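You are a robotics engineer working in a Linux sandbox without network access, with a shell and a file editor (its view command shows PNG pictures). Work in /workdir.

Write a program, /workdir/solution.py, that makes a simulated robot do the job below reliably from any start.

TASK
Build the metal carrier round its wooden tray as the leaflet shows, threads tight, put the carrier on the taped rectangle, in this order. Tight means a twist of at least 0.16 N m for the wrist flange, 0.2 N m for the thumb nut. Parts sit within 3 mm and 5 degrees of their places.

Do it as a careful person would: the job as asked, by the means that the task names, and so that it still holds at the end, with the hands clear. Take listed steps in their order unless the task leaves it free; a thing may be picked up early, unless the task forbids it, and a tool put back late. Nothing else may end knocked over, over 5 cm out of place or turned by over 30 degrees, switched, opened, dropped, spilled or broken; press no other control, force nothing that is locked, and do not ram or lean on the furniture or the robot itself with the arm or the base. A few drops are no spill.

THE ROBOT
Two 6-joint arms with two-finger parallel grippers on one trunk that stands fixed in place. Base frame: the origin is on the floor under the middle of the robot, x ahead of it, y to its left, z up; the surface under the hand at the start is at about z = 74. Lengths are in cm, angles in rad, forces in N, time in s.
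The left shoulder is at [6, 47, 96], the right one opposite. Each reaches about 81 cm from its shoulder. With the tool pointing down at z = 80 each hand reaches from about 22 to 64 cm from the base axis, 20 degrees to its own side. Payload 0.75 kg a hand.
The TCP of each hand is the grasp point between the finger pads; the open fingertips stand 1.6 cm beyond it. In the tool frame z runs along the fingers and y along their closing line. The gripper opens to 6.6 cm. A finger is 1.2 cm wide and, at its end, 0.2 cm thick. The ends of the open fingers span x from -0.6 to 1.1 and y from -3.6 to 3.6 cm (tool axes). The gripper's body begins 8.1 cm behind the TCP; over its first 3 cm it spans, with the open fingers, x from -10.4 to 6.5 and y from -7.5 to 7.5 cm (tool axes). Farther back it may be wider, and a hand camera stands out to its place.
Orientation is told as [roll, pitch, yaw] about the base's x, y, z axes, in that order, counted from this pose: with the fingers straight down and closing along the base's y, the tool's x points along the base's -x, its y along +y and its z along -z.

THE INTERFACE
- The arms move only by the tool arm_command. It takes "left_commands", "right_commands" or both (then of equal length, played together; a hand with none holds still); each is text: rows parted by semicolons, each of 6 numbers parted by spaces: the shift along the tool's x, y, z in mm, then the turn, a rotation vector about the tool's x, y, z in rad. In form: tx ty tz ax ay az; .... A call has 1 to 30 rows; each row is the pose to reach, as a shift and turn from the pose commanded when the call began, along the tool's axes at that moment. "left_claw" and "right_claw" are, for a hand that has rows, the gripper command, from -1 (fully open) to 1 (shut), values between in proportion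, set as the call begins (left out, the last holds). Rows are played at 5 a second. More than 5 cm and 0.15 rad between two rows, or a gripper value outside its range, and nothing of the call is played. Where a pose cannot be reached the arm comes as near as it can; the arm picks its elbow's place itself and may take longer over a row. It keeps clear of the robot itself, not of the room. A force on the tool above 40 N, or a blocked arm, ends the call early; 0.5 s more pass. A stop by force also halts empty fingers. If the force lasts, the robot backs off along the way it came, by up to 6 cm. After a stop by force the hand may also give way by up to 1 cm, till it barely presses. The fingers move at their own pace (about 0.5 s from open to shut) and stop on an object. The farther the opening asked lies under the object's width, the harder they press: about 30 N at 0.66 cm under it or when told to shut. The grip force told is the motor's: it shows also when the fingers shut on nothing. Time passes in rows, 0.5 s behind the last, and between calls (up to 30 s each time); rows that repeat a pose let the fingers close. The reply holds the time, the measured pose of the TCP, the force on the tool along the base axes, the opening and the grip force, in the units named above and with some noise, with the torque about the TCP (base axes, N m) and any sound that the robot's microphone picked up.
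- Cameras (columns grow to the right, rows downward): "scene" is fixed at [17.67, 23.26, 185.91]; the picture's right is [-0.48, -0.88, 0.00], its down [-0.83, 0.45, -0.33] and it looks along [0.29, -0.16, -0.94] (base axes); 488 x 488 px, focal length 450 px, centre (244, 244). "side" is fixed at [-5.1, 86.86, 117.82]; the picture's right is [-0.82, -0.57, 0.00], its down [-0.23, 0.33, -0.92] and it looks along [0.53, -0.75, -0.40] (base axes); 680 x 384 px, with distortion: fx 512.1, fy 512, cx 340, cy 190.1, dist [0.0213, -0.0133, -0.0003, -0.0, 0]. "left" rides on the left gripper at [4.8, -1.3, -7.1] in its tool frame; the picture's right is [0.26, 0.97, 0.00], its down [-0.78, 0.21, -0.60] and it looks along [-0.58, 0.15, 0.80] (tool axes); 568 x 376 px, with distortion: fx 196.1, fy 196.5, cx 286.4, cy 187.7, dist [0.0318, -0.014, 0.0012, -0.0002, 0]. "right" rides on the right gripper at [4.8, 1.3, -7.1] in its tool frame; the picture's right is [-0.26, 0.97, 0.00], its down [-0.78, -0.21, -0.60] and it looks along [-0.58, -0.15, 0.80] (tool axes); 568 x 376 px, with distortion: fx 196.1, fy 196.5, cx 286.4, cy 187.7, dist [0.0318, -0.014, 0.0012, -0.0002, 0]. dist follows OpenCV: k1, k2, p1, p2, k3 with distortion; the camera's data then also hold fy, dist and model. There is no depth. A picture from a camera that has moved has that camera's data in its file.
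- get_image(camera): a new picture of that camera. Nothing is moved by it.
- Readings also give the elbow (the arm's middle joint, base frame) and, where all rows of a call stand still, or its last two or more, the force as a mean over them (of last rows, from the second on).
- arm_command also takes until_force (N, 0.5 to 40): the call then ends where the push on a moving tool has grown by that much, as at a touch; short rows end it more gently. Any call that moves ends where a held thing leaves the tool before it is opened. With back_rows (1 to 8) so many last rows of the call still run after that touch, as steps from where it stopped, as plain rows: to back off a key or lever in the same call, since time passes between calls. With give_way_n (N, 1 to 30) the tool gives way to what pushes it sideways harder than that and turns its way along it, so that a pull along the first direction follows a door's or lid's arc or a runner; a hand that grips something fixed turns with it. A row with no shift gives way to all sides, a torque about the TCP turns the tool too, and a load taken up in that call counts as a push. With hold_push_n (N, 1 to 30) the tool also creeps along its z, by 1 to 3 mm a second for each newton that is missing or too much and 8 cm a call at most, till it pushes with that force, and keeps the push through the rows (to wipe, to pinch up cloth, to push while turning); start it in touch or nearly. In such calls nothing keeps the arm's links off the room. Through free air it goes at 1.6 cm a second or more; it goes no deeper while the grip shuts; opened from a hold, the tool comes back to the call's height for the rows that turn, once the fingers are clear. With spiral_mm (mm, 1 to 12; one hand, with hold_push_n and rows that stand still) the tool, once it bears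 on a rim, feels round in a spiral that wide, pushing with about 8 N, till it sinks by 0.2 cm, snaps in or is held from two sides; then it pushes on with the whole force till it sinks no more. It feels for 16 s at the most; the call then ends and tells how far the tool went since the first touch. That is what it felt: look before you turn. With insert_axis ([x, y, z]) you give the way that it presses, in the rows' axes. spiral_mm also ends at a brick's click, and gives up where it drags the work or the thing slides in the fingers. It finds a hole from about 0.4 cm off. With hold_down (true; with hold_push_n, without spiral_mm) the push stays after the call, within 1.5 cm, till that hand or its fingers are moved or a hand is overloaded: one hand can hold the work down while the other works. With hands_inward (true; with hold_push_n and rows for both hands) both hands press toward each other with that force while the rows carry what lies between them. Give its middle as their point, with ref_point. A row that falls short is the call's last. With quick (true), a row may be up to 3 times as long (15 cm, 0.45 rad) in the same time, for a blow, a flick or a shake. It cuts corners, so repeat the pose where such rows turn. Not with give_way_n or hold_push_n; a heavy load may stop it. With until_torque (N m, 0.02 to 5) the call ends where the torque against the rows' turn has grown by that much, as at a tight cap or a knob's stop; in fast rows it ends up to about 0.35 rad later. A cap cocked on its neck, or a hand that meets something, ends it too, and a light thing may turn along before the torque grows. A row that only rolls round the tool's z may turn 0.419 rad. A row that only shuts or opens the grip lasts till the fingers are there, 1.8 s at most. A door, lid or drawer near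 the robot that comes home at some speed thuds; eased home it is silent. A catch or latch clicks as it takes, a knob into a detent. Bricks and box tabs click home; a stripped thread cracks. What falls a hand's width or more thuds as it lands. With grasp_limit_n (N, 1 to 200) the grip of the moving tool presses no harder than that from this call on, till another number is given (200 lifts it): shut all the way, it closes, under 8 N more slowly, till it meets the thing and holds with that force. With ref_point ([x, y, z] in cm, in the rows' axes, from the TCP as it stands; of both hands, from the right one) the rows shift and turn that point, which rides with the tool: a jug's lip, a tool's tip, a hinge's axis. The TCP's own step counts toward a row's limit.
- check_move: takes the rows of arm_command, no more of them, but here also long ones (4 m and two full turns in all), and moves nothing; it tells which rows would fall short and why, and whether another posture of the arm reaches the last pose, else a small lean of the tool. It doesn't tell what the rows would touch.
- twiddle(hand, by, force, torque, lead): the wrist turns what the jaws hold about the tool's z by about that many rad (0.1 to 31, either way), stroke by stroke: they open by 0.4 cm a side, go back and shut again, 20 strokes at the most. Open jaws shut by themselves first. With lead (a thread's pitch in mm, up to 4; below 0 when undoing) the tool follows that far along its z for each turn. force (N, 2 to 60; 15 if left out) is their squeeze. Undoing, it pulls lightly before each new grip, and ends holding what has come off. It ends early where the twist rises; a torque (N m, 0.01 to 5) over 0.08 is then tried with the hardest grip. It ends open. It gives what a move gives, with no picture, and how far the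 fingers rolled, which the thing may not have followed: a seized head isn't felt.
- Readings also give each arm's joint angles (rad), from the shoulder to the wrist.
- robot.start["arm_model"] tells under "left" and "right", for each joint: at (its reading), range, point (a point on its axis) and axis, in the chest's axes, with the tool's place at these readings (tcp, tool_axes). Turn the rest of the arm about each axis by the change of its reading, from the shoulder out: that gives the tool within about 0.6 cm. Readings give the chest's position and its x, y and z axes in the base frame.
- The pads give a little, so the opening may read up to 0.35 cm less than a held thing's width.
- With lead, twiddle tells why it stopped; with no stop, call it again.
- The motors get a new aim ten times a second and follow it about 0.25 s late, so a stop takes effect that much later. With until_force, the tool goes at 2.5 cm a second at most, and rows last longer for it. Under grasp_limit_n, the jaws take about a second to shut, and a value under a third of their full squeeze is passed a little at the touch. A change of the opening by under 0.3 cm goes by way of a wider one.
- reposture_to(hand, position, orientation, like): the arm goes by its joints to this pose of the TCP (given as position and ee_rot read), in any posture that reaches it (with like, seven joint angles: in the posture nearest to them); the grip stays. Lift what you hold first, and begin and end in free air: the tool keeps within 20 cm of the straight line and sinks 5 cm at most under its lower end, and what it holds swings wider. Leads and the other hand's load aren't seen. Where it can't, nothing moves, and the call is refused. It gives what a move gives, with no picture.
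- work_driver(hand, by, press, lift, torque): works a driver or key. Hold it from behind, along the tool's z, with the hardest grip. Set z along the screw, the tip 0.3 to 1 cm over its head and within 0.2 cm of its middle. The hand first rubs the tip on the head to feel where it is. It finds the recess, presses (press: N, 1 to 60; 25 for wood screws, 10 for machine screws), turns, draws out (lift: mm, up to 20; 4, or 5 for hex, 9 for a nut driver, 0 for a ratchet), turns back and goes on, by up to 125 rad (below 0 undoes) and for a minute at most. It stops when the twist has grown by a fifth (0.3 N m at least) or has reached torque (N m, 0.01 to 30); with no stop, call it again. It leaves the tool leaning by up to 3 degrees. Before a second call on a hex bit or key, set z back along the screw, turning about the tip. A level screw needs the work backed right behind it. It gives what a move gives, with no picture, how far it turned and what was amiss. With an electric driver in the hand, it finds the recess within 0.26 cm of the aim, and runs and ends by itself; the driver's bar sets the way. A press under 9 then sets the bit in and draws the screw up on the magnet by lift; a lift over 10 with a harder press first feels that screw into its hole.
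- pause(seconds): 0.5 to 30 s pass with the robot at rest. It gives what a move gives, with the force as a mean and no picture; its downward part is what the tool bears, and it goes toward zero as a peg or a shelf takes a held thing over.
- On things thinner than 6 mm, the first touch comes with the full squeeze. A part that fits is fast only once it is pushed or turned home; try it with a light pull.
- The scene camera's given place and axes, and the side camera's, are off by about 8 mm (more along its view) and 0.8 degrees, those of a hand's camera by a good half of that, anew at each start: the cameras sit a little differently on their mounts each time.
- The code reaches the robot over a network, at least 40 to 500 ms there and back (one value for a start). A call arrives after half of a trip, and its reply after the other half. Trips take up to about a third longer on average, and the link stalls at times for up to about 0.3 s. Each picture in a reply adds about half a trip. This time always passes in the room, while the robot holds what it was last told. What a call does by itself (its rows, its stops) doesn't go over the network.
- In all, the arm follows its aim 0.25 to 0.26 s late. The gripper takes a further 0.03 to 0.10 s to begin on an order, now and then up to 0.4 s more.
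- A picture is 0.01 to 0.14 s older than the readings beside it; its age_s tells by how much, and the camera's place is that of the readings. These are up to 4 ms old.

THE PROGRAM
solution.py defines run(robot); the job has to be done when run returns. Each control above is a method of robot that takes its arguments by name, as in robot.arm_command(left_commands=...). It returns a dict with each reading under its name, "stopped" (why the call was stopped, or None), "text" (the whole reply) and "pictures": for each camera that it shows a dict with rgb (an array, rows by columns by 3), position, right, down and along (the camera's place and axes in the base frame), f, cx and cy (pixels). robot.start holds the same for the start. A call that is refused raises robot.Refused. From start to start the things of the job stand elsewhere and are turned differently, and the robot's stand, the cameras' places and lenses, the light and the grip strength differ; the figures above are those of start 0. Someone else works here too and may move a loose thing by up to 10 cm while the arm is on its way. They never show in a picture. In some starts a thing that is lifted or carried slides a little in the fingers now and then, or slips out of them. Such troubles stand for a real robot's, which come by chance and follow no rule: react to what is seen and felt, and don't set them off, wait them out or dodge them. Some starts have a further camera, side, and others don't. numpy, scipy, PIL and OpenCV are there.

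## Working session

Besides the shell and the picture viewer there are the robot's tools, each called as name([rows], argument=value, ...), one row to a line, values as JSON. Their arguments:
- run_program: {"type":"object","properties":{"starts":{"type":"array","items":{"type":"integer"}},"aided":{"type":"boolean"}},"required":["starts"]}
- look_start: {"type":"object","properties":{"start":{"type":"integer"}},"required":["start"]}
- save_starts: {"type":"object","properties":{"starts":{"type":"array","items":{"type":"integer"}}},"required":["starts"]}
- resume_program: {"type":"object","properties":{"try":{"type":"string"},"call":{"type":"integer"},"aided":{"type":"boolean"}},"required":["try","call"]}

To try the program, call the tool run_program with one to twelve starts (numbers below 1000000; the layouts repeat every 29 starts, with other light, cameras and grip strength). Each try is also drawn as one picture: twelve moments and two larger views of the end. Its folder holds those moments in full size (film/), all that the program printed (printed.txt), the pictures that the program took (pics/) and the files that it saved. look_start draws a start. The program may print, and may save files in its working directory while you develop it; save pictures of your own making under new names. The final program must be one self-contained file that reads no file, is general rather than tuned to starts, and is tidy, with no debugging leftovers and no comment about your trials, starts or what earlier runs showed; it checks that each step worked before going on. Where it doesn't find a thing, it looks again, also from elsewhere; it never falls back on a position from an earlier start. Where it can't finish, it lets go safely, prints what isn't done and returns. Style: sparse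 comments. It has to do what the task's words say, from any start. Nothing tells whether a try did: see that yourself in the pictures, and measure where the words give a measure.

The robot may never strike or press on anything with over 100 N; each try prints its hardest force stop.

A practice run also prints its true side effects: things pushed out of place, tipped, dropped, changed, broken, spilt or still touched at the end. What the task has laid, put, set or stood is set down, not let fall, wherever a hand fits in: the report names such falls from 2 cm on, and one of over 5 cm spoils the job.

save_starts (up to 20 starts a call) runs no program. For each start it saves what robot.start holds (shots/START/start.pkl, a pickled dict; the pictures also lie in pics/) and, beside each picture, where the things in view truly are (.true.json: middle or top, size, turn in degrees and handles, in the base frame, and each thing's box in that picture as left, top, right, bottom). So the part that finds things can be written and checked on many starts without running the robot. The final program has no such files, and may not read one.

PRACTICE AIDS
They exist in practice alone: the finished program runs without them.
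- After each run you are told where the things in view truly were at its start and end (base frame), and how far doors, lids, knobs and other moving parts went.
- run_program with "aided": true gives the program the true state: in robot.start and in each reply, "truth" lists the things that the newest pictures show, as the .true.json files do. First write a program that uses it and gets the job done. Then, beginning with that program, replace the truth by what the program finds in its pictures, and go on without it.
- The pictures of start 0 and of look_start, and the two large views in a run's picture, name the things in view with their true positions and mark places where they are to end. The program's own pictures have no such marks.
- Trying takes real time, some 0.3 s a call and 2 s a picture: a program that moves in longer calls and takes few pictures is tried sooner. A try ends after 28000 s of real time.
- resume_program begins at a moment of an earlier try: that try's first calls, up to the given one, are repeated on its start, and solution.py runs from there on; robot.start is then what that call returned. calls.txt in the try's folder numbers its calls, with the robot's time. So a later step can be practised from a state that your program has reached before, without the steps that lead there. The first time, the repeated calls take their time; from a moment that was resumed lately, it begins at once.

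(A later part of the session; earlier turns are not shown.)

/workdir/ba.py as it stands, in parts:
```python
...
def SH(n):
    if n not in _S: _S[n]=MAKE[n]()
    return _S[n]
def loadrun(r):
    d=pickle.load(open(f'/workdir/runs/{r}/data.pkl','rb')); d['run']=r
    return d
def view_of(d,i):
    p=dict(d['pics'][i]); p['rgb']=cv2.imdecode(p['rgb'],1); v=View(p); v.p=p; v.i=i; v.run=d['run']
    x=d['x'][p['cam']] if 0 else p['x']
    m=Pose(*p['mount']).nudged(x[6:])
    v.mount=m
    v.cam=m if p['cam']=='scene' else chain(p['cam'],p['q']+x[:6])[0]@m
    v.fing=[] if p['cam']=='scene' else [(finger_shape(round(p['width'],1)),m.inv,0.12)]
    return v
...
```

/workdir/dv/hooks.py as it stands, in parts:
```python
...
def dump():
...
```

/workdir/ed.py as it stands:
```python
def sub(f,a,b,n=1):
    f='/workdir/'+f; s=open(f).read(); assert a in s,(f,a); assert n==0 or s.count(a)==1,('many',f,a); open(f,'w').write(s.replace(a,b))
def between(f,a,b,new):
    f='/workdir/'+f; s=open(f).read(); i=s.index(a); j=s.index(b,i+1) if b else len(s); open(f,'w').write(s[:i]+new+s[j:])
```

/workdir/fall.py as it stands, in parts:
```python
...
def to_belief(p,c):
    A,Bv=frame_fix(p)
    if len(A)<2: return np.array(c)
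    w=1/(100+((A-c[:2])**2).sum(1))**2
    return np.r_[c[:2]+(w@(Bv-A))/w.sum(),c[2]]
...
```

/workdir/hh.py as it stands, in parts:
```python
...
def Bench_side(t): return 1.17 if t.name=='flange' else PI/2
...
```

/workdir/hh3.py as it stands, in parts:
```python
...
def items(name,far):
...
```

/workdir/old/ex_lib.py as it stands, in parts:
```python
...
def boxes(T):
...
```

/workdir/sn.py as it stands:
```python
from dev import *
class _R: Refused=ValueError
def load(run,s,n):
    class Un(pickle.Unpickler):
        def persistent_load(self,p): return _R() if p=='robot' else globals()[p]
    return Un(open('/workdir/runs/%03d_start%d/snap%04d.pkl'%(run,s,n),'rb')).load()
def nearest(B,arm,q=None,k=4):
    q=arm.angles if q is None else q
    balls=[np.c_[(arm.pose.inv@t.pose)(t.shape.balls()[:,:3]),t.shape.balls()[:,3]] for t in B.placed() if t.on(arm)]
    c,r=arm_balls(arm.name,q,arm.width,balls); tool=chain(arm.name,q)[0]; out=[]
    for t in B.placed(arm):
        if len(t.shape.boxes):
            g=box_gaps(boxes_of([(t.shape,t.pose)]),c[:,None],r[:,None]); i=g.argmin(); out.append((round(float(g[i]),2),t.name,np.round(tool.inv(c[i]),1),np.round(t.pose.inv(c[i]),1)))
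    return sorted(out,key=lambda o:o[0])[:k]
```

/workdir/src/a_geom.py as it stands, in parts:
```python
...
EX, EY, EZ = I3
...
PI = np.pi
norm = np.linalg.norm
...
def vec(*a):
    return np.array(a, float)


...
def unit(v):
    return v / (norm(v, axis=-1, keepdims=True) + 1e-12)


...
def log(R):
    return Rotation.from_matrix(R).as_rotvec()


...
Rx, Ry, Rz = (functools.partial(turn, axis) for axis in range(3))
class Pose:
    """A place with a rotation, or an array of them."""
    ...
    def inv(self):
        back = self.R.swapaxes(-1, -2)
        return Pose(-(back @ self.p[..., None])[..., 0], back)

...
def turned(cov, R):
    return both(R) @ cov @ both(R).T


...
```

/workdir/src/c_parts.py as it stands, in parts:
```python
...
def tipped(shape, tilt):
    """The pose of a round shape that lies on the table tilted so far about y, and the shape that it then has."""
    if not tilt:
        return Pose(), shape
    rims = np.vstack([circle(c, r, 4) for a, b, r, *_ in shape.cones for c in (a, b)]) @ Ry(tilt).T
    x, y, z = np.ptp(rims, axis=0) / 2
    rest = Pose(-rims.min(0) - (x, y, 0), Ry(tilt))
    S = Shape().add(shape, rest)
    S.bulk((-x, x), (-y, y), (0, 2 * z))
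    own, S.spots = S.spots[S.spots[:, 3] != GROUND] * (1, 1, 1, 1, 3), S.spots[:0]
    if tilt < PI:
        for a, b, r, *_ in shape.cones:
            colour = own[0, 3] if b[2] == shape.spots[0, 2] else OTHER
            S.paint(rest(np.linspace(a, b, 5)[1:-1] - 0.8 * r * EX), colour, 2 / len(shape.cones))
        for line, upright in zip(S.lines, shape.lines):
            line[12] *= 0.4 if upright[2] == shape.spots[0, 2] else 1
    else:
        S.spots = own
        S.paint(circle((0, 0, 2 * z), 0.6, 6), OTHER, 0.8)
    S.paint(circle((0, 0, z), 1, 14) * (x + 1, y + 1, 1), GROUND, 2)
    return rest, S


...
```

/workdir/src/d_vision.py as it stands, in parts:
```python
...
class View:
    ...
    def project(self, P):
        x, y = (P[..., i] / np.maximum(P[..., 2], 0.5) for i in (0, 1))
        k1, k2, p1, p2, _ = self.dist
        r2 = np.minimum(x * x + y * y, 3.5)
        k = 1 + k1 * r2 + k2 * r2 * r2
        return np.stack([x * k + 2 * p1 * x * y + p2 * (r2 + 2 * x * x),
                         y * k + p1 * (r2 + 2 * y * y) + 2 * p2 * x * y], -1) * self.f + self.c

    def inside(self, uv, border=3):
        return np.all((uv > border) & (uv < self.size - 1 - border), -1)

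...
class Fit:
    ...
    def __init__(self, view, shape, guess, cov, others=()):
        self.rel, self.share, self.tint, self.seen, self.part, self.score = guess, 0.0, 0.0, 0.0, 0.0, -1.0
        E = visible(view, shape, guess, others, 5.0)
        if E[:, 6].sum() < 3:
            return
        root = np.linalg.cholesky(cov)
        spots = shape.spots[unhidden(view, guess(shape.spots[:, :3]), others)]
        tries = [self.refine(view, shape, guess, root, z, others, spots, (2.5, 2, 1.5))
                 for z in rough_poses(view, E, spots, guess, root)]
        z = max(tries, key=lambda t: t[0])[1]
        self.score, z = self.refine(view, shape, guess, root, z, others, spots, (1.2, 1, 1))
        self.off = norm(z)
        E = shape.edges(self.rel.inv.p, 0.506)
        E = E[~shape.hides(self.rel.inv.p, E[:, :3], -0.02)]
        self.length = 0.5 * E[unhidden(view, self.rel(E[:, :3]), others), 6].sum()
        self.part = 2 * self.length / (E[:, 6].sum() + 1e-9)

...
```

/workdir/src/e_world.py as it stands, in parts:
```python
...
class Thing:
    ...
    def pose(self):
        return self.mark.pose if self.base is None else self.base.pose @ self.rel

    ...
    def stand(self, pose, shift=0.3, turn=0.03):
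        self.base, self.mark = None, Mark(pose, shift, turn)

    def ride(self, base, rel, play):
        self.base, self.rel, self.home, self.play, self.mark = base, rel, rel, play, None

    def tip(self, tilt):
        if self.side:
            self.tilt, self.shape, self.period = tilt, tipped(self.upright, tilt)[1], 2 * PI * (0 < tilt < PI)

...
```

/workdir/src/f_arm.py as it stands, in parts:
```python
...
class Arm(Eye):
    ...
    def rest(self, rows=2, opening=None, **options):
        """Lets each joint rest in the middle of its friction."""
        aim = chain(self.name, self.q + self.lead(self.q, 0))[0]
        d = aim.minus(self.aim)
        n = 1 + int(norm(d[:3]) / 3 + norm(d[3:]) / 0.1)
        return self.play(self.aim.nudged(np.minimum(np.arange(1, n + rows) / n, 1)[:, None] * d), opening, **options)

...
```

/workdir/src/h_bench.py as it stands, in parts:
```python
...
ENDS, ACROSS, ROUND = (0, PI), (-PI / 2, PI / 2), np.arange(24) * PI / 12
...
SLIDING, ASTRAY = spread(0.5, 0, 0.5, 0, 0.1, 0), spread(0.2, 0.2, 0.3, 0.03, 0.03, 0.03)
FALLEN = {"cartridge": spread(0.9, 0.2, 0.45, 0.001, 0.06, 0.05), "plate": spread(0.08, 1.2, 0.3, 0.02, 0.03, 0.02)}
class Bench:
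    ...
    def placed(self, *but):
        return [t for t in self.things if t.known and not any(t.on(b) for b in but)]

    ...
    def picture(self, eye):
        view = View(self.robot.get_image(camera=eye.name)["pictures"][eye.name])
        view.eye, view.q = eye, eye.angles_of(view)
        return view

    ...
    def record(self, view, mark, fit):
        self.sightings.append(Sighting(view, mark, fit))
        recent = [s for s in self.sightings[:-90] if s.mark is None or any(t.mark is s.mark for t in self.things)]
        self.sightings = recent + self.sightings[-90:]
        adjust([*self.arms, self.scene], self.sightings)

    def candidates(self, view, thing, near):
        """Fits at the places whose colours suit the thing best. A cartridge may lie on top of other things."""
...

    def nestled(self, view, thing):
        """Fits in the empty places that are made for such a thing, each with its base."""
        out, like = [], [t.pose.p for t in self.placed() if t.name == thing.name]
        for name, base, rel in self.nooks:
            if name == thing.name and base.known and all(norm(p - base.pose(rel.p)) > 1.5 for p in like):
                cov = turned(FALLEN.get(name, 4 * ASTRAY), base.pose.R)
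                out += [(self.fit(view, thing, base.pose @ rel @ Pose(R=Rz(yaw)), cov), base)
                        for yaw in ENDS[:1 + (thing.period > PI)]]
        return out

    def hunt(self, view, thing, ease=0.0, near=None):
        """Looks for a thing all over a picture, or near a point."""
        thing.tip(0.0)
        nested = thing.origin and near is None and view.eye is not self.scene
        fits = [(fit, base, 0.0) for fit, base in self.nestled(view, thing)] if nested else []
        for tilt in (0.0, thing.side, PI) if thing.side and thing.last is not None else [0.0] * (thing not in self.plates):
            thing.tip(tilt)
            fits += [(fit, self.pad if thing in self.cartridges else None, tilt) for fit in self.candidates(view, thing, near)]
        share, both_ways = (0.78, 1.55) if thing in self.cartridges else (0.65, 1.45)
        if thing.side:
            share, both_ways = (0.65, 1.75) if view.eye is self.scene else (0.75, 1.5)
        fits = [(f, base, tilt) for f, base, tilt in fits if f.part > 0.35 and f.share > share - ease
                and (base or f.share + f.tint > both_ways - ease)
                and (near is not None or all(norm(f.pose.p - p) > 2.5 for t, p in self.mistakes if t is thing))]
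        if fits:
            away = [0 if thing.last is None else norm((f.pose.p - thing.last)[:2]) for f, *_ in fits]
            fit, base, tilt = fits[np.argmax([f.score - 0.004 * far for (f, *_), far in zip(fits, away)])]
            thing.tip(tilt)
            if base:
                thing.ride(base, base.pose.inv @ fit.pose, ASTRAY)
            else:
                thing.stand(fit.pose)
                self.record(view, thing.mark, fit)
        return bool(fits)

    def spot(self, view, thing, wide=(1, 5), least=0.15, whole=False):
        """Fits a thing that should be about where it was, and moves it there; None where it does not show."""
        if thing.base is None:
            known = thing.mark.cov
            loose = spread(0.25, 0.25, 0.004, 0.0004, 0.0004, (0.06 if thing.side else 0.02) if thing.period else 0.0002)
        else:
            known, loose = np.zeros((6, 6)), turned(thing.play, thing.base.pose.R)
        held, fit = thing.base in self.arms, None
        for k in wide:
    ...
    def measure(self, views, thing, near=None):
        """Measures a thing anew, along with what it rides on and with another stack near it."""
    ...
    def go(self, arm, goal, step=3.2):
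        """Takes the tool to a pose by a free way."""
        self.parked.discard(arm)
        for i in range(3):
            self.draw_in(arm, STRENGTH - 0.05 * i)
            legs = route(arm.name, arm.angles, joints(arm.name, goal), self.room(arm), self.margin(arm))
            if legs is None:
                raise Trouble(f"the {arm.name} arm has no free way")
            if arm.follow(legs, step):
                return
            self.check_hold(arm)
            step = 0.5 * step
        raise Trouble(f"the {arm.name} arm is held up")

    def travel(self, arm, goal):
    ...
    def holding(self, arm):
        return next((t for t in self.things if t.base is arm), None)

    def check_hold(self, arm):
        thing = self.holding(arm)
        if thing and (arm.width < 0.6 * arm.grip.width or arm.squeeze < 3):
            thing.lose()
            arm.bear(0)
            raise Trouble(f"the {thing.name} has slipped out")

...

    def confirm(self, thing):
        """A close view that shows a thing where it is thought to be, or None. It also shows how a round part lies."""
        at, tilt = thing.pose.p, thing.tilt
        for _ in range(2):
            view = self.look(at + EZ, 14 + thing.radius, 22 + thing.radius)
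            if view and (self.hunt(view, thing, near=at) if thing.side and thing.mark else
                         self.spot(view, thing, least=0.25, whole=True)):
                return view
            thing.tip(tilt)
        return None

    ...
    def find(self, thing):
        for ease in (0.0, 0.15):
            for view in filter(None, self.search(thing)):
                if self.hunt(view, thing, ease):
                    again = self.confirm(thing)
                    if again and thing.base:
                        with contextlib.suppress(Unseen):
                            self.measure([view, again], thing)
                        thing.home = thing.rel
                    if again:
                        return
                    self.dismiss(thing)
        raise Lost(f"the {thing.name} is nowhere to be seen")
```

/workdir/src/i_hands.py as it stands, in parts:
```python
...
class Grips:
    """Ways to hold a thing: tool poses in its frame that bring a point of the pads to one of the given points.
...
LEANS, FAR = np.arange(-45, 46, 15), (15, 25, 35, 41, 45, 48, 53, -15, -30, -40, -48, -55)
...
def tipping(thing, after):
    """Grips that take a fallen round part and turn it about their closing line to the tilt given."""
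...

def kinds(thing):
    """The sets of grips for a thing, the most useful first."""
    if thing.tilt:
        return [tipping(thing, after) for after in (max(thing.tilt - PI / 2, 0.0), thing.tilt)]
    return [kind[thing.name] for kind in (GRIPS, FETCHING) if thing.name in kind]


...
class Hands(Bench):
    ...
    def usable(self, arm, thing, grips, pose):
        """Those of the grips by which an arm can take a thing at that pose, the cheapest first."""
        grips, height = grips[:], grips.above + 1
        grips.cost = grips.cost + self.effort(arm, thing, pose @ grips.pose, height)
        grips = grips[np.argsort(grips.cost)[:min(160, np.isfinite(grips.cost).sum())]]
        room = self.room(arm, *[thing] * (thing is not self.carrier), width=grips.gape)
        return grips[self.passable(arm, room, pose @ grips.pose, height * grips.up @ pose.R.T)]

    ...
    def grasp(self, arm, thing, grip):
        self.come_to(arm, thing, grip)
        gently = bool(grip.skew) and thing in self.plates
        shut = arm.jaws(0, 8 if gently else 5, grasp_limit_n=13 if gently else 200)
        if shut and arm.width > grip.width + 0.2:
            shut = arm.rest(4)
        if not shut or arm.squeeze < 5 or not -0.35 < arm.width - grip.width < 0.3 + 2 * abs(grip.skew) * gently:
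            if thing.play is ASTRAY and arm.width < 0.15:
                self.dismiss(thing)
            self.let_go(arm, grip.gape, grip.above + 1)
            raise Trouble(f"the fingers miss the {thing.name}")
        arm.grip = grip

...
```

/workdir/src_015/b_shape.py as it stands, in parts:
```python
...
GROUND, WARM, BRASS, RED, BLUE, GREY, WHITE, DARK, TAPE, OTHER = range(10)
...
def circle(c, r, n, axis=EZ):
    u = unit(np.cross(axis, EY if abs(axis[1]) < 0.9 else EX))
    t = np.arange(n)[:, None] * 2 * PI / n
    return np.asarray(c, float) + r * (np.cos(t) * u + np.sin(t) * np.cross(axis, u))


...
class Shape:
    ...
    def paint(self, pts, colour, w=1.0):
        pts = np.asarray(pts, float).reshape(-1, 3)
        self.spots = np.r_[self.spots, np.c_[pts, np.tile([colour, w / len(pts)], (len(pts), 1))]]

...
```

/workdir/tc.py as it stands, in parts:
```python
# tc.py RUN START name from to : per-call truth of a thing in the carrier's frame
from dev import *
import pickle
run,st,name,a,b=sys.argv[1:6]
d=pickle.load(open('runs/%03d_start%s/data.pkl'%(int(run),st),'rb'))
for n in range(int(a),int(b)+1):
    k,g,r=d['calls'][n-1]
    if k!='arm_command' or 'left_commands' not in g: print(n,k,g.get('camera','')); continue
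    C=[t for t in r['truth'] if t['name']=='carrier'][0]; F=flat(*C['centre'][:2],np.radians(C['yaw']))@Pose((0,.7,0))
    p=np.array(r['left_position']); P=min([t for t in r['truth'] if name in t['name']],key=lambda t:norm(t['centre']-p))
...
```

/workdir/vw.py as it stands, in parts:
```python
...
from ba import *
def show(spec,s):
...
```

```bash
cd /workdir && cat > hh5.py <<'EOF'
# posture decision: all close views of round parts on the table
from hh import *
cl=lambda t:0 if t<.3 else 2 if t>2.6 else 1
def one(s):
    d=loadrun('016_start%d'%s); out=[]; snaps=sorted(int(f[-8:-4]) for f in glob.glob('/workdir/runs/016_start%d/snap*.pkl'%s)); B=load(16,s,snaps[0]); B.parked=set(B.arms)
    for t in B.things:
        if t.side: t.upright=SH(t.name); t.side=Bench_side(t)
    for i,p in enumerate(d['pics']):
        if p['cam']=='scene' or p['n']<snaps[0] or any(f['held'] for f in p['fits']): continue
        v=None
        for t in p['truth'] or ():
            n=[k for k in('nut','flange','coupler') if k in t['name']]
            if not n or not 74<t['centre'][2]<76.2 or t['tilt']==171: continue
            v=v or view_of(d,i); c=to_belief(p,np.array(t['centre'])); P=v.cam.inv(c)
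            if P[2]<3 or not 15<norm(P)<26 or not v.inside(v.project(P),25) or P[2]<.75*norm(P): continue
            v.eye={'left':B.left,'right':B.right}[p['cam']]; v.q=v.eye.q=p['q']; v.eye.x=p['x']; v.eye.width=p['width']
            for o in B.things:
                if o.side: o.base=o.mark=None
            th=next(o for o in B.things if o.name==n[0]); th.last=c; fs=[]
            for tilt in (0.,th.side,PI):
                th.tip(tilt); fs+=[(cl(tilt),f.share,f.tint,f.part,f.length,f.score) for f in B.candidates(v,th,c) if f.part>.6 and norm((f.pose.p-c)[:2])<2]
            if fs: out.append((s,i,n[0],cl(np.radians(t['tilt'])),np.degrees(np.arccos(unit(v.cam.p-c)[2])),np.array(fs)))
    return out
from multiprocessing import Pool
with Pool(2) as P: R=sum(P.map(one,range(12),1),[])
pickle.dump(R,open('hh5.pkl','wb')); print(len(R))
EOF
time python hh5.py
cat > hh6.py <<'EOF'
import pickle,numpy as np,collections
R=pickle.load(open('hh5.pkl','rb'))
print(collections.Counter((r[2],r[3]) for r in R))
for nm,f in dict(score=lambda F:F[:,5],sum=lambda F:F[:,1]+F[:,2],l5=lambda F:F[:,4]*(F[:,1]-.5),l6=lambda F:F[:,4]*(F[:,1]-.6),l7=lambda F:F[:,4]*(F[:,1]-.7),
   ln2=lambda F:F[:,5]+.2*np.log(F[:,4]),ln3=lambda F:F[:,5]+.3*np.log(F[:,4]),ln4=lambda F:F[:,5]+.4*np.log(F[:,4]),ln5=lambda F:F[:,5]+.5*np.log(F[:,4])).items():
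    bad=[];marg=collections.defaultdict(list)
    for s,i,n,k,ang,F in R:
        F=F[(F[:,1]>.58)&(F[:,1]+F[:,2]>1.52)]
        if not len(F): continue
        v=f(F)
        if F[v.argmax(),0]!=k: bad.append('%d:%d %s%d>%d a%.0f'%(s,i,n[0],k,F[v.argmax(),0],ang))
        if (F[:,0]==k).any() and (F[:,0]!=k).any(): marg[n[0]+str(k)].append(v[F[:,0]==k].max()-v[F[:,0]!=k].max())
    print(nm,len(bad),bad[:8],{k:np.round(np.sort(v)[:2],2).tolist() for k,v in marg.items()} if nm[:2]=='ln' else '')
print('none',[(s,i,n[0],k,round(ang)) for s,i,n,k,ang,F in R if not ((F[:,1]>.58)&(F[:,1]+F[:,2]>1.52)).any()])
EOF
python hh6.py
```

```text
128
Counter({('flange', 1): 25, ('coupler', 0): 24, ('flange', 0): 23, ('nut', 0): 20, ('nut', 2): 16, ('coupler', 1): 13, ('nut', 1): 3, ('flange', 2): 3, ('coupler', 2): 1})
score 16 ['0:22 n2>0 a6', '0:23 n2>0 a5', '0:78 n2>0 a14', '0:79 n2>0 a16', '5:35 f0>1 a35', '5:36 f0>1 a25', '6:26 n2>0 a15', '6:27 n2>0 a12'] 
sum 16 ['0:22 n2>0 a6', '0:23 n2>0 a5', '0:24 n2>0 a47', '0:78 n2>0 a14', '0:79 n2>0 a16', '3:30 n0>1 a19', '5:35 f0>1 a35', '5:36 f0>1 a25'] 
l5 4 ['3:30 n0>1 a19', '5:35 f0>1 a35', '5:36 f0>1 a25', '8:53 f2>0 a30'] 
l6 3 ['5:35 f0>1 a35', '5:36 f0>1 a25', '8:53 f2>0 a30'] 
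l7 5 ['0:26 n2>0 a22', '0:79 n2>0 a16', '5:35 f0>1 a35', '5:36 f0>1 a25', '8:53 f2>0 a30'] 
ln2 15 ['0:22 n2>0 a6', '0:23 n2>0 a5', '0:78 n2>0 a14', '0:79 n2>0 a16', '3:30 n0>1 a19', '5:35 f0>1 a35', '5:36 f0>1 a25', '6:26 n2>0 a15'] {'n2': [-0.09, -0.07], 'c0': [0.15, 0.17], 'n1': [0.02, 0.11], 'n0': [-0.01, 0.16], 'f0': [0.26, 0.28], 'f2': [0.38]}
ln3 16 ['0:22 n2>0 a6', '0:23 n2>0 a5', '0:78 n2>0 a14', '0:79 n2>0 a16', '2:35 n1>0 a28', '3:30 n0>1 a19', '5:35 f0>1 a35', '5:36 f0>1 a25'] {'n2': [-0.07, -0.06], 'c0': [0.15, 0.17], 'n1': [-0.01, 0.08], 'n0': [-0.04, 0.16], 'f0': [0.23, 0.27], 'f2': [0.41]}
ln4 13 ['0:22 n2>0 a6', '0:23 n2>0 a5', '0:79 n2>0 a16', '2:35 n1>0 a28', '3:30 n0>1 a19', '5:35 f0>1 a35', '5:36 f0>1 a25', '6:26 n2>0 a15'] {'n2': [-0.06, -0.04], 'c0': [0.15, 0.17], 'n1': [-0.05, 0.04], 'n0': [-0.07, 0.14], 'f0': [0.19, 0.26], 'f2': [0.45]}
ln5 12 ['0:22 n2>0 a6', '0:23 n2>0 a5', '0:79 n2>0 a16', '2:35 n1>0 a28', '3:30 n0>1 a19', '5:35 f0>1 a35', '5:36 f0>1 a25', '6:26 n2>0 a15'] {'n2': [-0.04, -0.03], 'c0': [0.15, 0.17], 'n1': [-0.09, 0.01], 'n0': [-0.09, 0.12], 'f0': [0.15, 0.24], 'f2': [0.48]}
none [(0, 83, 'f', 1, 75), (5, 28, 'c', 1, 33), (5, 38, 'f', 0, 46), (5, 41, 'f', 0, 44), (5, 49, 'f', 0, 18), (8, 34, 'f', 0, 45), (10, 49, 'f', 1, 19)]
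real	0m37.934s
user	1m11.499s
sys	0m1.846s
```

```bash
cd /workdir && python vw.py 16:5:33,35,36,49,54,55:r s=1 c=3; grep -n "Trace\|Error" runs/016_start5/log.txt | head; python tc.py 16 5 flange 80 140 2>/dev/null | head -5
```

```text
80 2 [0.709 0.757 1.393 0.072 1.012 0.727] tcp [  9.64 -20.57   3.36] T [  9.82 -20.04   1.8 ] 0 [-7.  5. -2.]
81 4 [0.708 0.756 1.394 0.074 1.01  0.725] tcp [  9.63 -20.57   3.37] T [  9.82 -20.04   1.8 ] 0 [ 6. -5. -1.]
82 8 [0.708 0.7   1.385 0.071 1.073 0.723] tcp [  9.6  -20.57   6.43] T [  9.82 -20.04   1.8 ] 0 [-1.  1. -8.]
83 get_image left
84 3 [0.708 0.697 1.386 0.071 1.069 0.723] tcp [  9.55 -20.48   6.53] T [  9.82 -20.04   1.8 ] 0 [ 9. -8. -1.]
```

View /workdir/v/a.png

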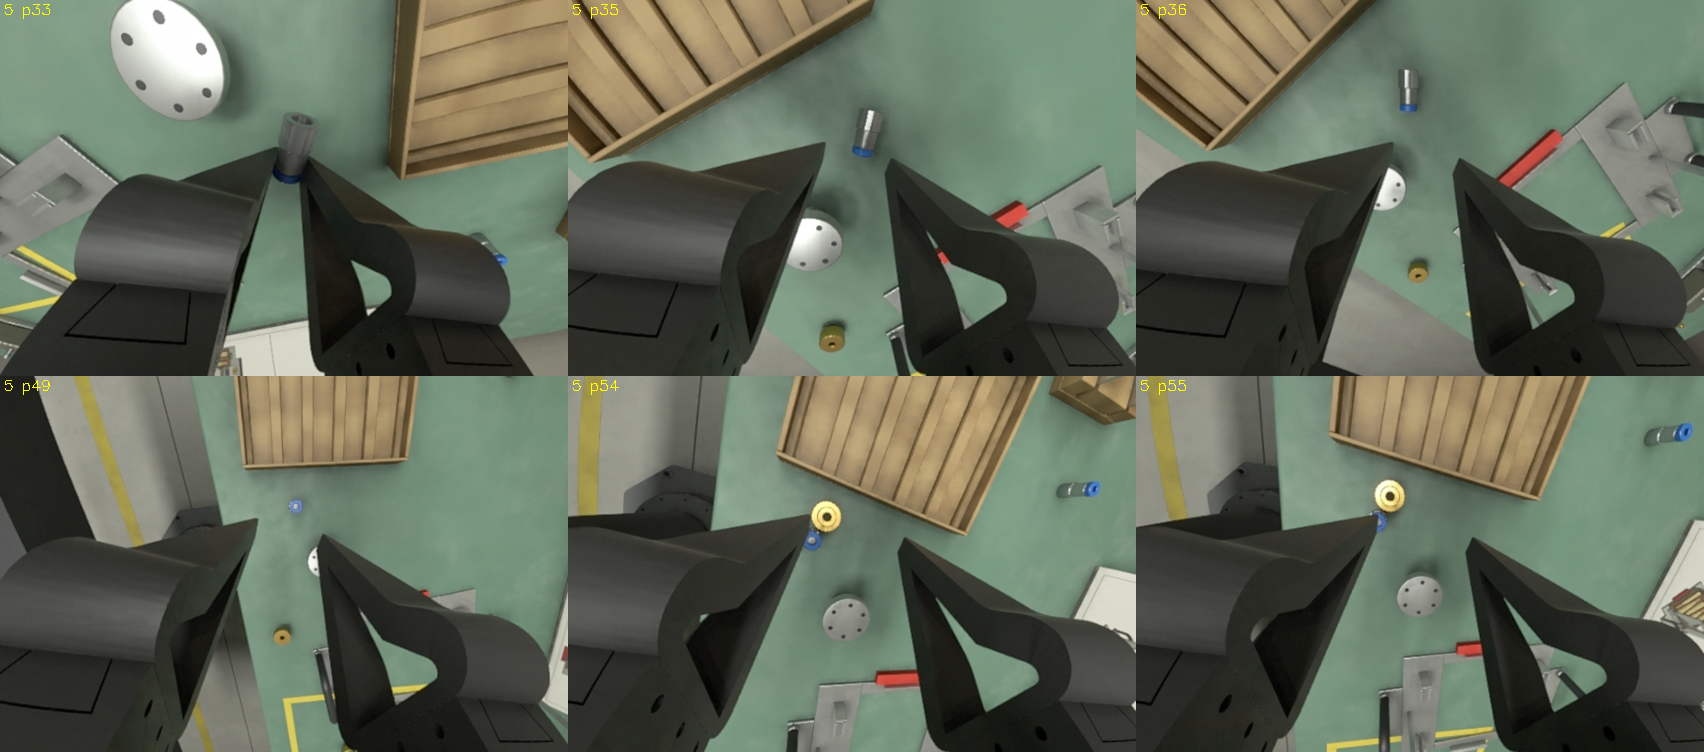

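```bash
cd /workdir && cat > p_.py <<'EOF'
from ed import *
between('src/c_parts.py','''    own, S.spots = S.spots[''','''    S.paint(circle((0, 0, z), 1, 14)''','''    _, _, top, colour, _ = shape.spots[0]
    body, S.spots = BRASS if colour == BRASS else OTHER, S.spots[:0]
    if tilt < PI:
        for a, b, r, *_ in shape.cones:
            S.paint(rest(np.linspace(a, b, 5)[1:-1] - 0.8 * r * EX), colour if b[2] == top else body, 2 / len(shape.cones))
        for line, upright in zip(S.lines, shape.lines):
            line[12] *= 0.4 if upright[2] == top else 1
    else:
        S.paint(circle((0, 0, 2 * z), 0.62, 6), body, 1)
        S.paint(circle((0, 0, z), 0.6 * x, 6), GREY if colour == GREY else body, 1)
''')
between('src/h_bench.py','''    def nestled(self''','''    def spot(self''','''    def nestled(self, view, thing):
        """Fits in the empty places that are made for such a thing, each with its base."""
        out, like = [], [t.pose.p for t in self.placed() if t.name == thing.name]
        for name, base, rel in self.nooks:
            if name == thing.name and base.known and all(norm(p - base.pose(rel.p)) > 1.5 for p in like):
                if not thing.side or norm((base.pose(rel.p) - thing.last)[:2]) < 2.5:
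                    cov = turned(FALLEN.get(name, 4 * ASTRAY), base.pose.R)
                    out += [(self.fit(view, thing, base.pose @ rel @ Pose(R=Rz(yaw)), cov), base)
                            for yaw in ENDS[:1 + (thing.period > PI)]]
        return out

    def credible(self, view, thing, fit, nested, ease):
        """Shiny metal that lies on its side mirrors the table, so less of its outline shows."""
        part, share, both_ways = (0.35, 0.78, 1.55) if thing in self.cartridges else (0.35, 0.65, 1.45)
        if thing.side and view.eye is self.scene:
            part, share, both_ways = 0.5, 0.65, 1.7
        elif thing.side:
            part, share, both_ways = 0.6, 0.88 if nested else 0.58 if thing.period else 0.78, 1.55
        return fit.part > part and fit.share > share - ease and (nested or fit.share + fit.tint > both_ways - ease)

    def hunt(self, view, thing, ease=0.0, near=None):
        """Looks for a thing all over a picture, or near a point."""
        thing.tip(0.0)
        nested = self.nestled(view, thing) if thing.origin and near is None and view.eye is not self.scene else []
        found = [(fit, base, 0.0) for fit, base in nested if self.credible(view, thing, fit, True, ease)]
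        for tilt in (0.0, thing.side, PI) if thing.side and thing.last is not None else [0.0] * (thing not in self.plates):
            thing.tip(tilt)
            found += [(fit, self.pad if thing in self.cartridges else None, tilt) for fit in self.candidates(view, thing, near)
                      if self.credible(view, thing, fit, False, ease)]
        if near is None:
            found = [f for f in found if all(norm(f[0].pose.p - p) > 2.5 for t, p in self.mistakes if t is thing)]
        if not found:
            return False
        away = [0 if thing.last is None else norm((fit.pose.p - thing.last)[:2]) for fit, *_ in found]
        fit, base, tilt = found[np.argmax([fit.score - 0.004 * far for (fit, *_), far in zip(found, away)])]
        if thing.side:
            fit, base, tilt = max((f for f in found if norm(f[0].pose.p - fit.pose.p) < 2.5),
                                  key=lambda f: f[0].length * (f[0].share - 0.58))
        thing.tip(tilt)
        if base:
            thing.ride(base, base.pose.inv @ fit.pose, ASTRAY)
        else:
            thing.stand(fit.pose)
            self.record(view, thing.mark, fit)
        return True

''')
sub('src/h_bench.py','def confirm(self, thing):','def confirm(self, thing, ease=0.0):')
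sub('src/h_bench.py','self.hunt(view, thing, near=at) if','self.hunt(view, thing, ease, at) if')
sub('src/h_bench.py','''        for ease in (0.0, 0.15):
            for view in filter''','''        for ease in (0.0, 0.15):
            self.mistakes = [m for m in self.mistakes if not (ease and thing.side)]
            for view in filter''')
sub('src/h_bench.py','again = self.confirm(thing)','again = self.confirm(thing, ease)')
sub('src/i_hands.py','''def kinds(thing):
    """The sets of grips for a thing, the most useful first."""
    if thing.tilt:
        return [tipping(thing, after) for after in (max(thing.tilt - PI / 2, 0.0), thing.tilt)]
''','''def shifting(thing):
    """Grips for a round part that has rolled against something: by its ends, or the flange by its stem."""
    x, _, z = thing.shape.boxes[0, 1]
    if thing.name == "flange":
        grips = Grips([tipped(thing.upright, thing.tilt)[0](EZ)], ENDS, FAR, 2.15, 3.4, 3.2, vec(0.43, 0, 1.1))
        grips = grips[grips.pose.R[:, 0, 2] > 0]
    else:
        grips = Grips([(0, 0, z)], ACROSS, (0, *FAR), 2 * x, 2 * x + 1.3, thing.radius, vec(0.43, 0, 1.1))
    grips.tilt = thing.tilt
    return grips


def kinds(thing):
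    """The sets of grips for a thing, the most useful first."""
    if thing.tilt:
        turning = [tipping(thing, after) for after in (max(thing.tilt - PI / 2, 0.0), thing.tilt)]
        return turning + [shifting(thing)] * (thing.tilt < PI)
''')
sub('src/i_hands.py','''            if thing.play is ASTRAY and arm.width < 0.15:''','''            if thing.base and thing.play is ASTRAY and abs(arm.width - grip.width) > 0.6 * grip.width:''')
sub('src/i_hands.py','''        self.check_hold(arm)
        self.measure([self.picture(arm)], thing)

    def let_go''','''        self.glance(arm)

    def glance(self, arm):
        """Sees how the hand holds a thing; where it does not show, the jaws' word is taken."""
        self.check_hold(arm)
        with contextlib.suppress(Unseen):
            self.measure([self.picture(arm)], self.holding(arm))

    def let_go''')
sub('src/i_hands.py','''        self.check_hold(arm)
        self.measure([self.picture(arm)], thing)
        goal = target''','''        self.glance(arm)
        goal = target''')
sub('src/d_vision.py','self.seen, self.part, self.score = guess, 0.0, 0.0, 0.0, 0.0, -1.0','self.seen, self.part, self.score = guess, 0.0, 0.0, 0.0, 0.0, -1.0')
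EOF
python p_.py; python hh5.py; python hh6.py | grep -E "^(l5|l6|none)"; python t5.py 0 3 4 6 7 9; python - <<'EOF'
from sn import *
from ba import SH
B=load(16,4,62)
for t in B.things:
    if t.side: t.upright=SH(t.name); t.side=1.17 if t.name=='flange' else PI/2; t.tip(t.tilt and t.side)
t=B.flange
print([[len(B.usable(a,t,k,t.pose).cost) for k in kinds(t)] for a in B.arms])
EOF
```

```text
128
l5 4 ['3:30 n0>1 a19', '5:35 f0>1 a35', '5:36 f0>1 a25', '8:53 f2>0 a30'] 
l6 4 ['0:26 n2>0 a22', '5:35 f0>1 a35', '5:36 f0>1 a25', '8:53 f2>0 a30'] 
none [(0, 83, 'f', 1, 75), (5, 28, 'c', 1, 33), (5, 38, 'f', 0, 46), (5, 41, 'f', 0, 44), (5, 49, 'f', 0, 18), (8, 34, 'f', 0, 45), (10, 49, 'f', 1, 19)]
0 | f67 r64 L41>41= L14>52 0s | f180 r60 L36>54 L14>52 0s | n90 r49 L36>53 0s | n180 r54 L36>54 L36>53 0s | c90 r65 FAIL 0s | c180 r65 FAIL 0s
3 | f67 r64 L45>45= L14>52 0s | f180 r61 FAIL 0s | n90 r59 R36>53 0s | n180 r55 L36>54 L36>53 0s | c90 r62 L36>53 0s | c180 r61 L36>54 L41>48 0s
4 | f67 r65 L36>36= L14>52 0s | f180 r66 L36>54 L14>52 0s | n90 r66 L29>29= L36>53 0s | n180 r56 L36>54 L45>45 0s | c90 r60 L41>48 0s | c180 r65 L36>54 L41>48 0s
6 | f67 r56 L14>14= L14>52 0s | f180 r62 L36>54 L14>52 0s | n90 r52 L0>0= L36>53 0s | n180 r51 L36>54 L36>53 0s | c90 r65 R29>29= L36>53 0s | c180 r62 R36>54 R36>53 0s
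7 | f67 r65 L27>39 0s | f180 r61 L36>54 L14>52 0s | n90 r49 L14>14= L36>53 0s | n180 r42 R41>49 L36>53 0s | c90 r63 FAIL 0s | c180 r53 L36>54 L41>48 0s
9 | f67 r66 L36>36= L14>52 0s | f180 r65 L41>49 L14>52 0s | n90 r51 L36>53 0s | n180 r54 L36>54 L36>53 0s | c90 r62 FAIL 0s | c180 r64 L36>54 L41>48 0s
[[0, 0, 7], [0, 0, 0]]
```

```bash
cd /workdir && ls && wc -l src/*.py && cat dv/e8.py
```

```text
an1.py
an2.py
an3.py
an4.py
ba.py
build.py
cal1.py
cal2.py
cl.py
d1.py
dev.py
dry.py
dry_all.txt
dv
ed.py
fake.py
fall.py
fcal.py
hh.pkl
hh.py
hh1.py
hh2.py
hh3.py
hh4.py
hh5.pkl
hh5.py
hh6.py
lay.py
lg.sh
mont.py
o6.txt
old
p1.py
p2.py
p3.py
p4.py
p_.py
pics
pm.py
runs
shots
sl.py
slips.py
sn.py
solution.py
src
src_015
start0
t1.py
t10.py
t11.py
t2.py
t3.py
t4.py
t5.py
t6.py
t7.py
t8.py
t9.py
tc.py
tr.py
v
vw.py
x.py
   178 src/a_geom.py
   129 src/b_shape.py
   254 src/c_parts.py
   216 src/d_vision.py
   153 src/e_world.py
   240 src/f_arm.py
    91 src/g_plan.py
   466 src/h_bench.py
   300 src/i_hands.py
   184 src/j_carrier.py
   542 src/k_job.py
    13 src/l_run.py
  2766 total
def rec(B,trouble,f=Job.recover):
    D.cpu+=1
    if D.cpu>12 or D.t>2700: say('* TROUBLE',trouble); raise RuntimeError('stop')
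    f(B,trouble)
Job.recover=rec
def main(robot):
    B=Job(robot); D.B=B
    try: play_steps(B); B.withdraw(); say('* END',B.undone)
    finally: snap(B)
```

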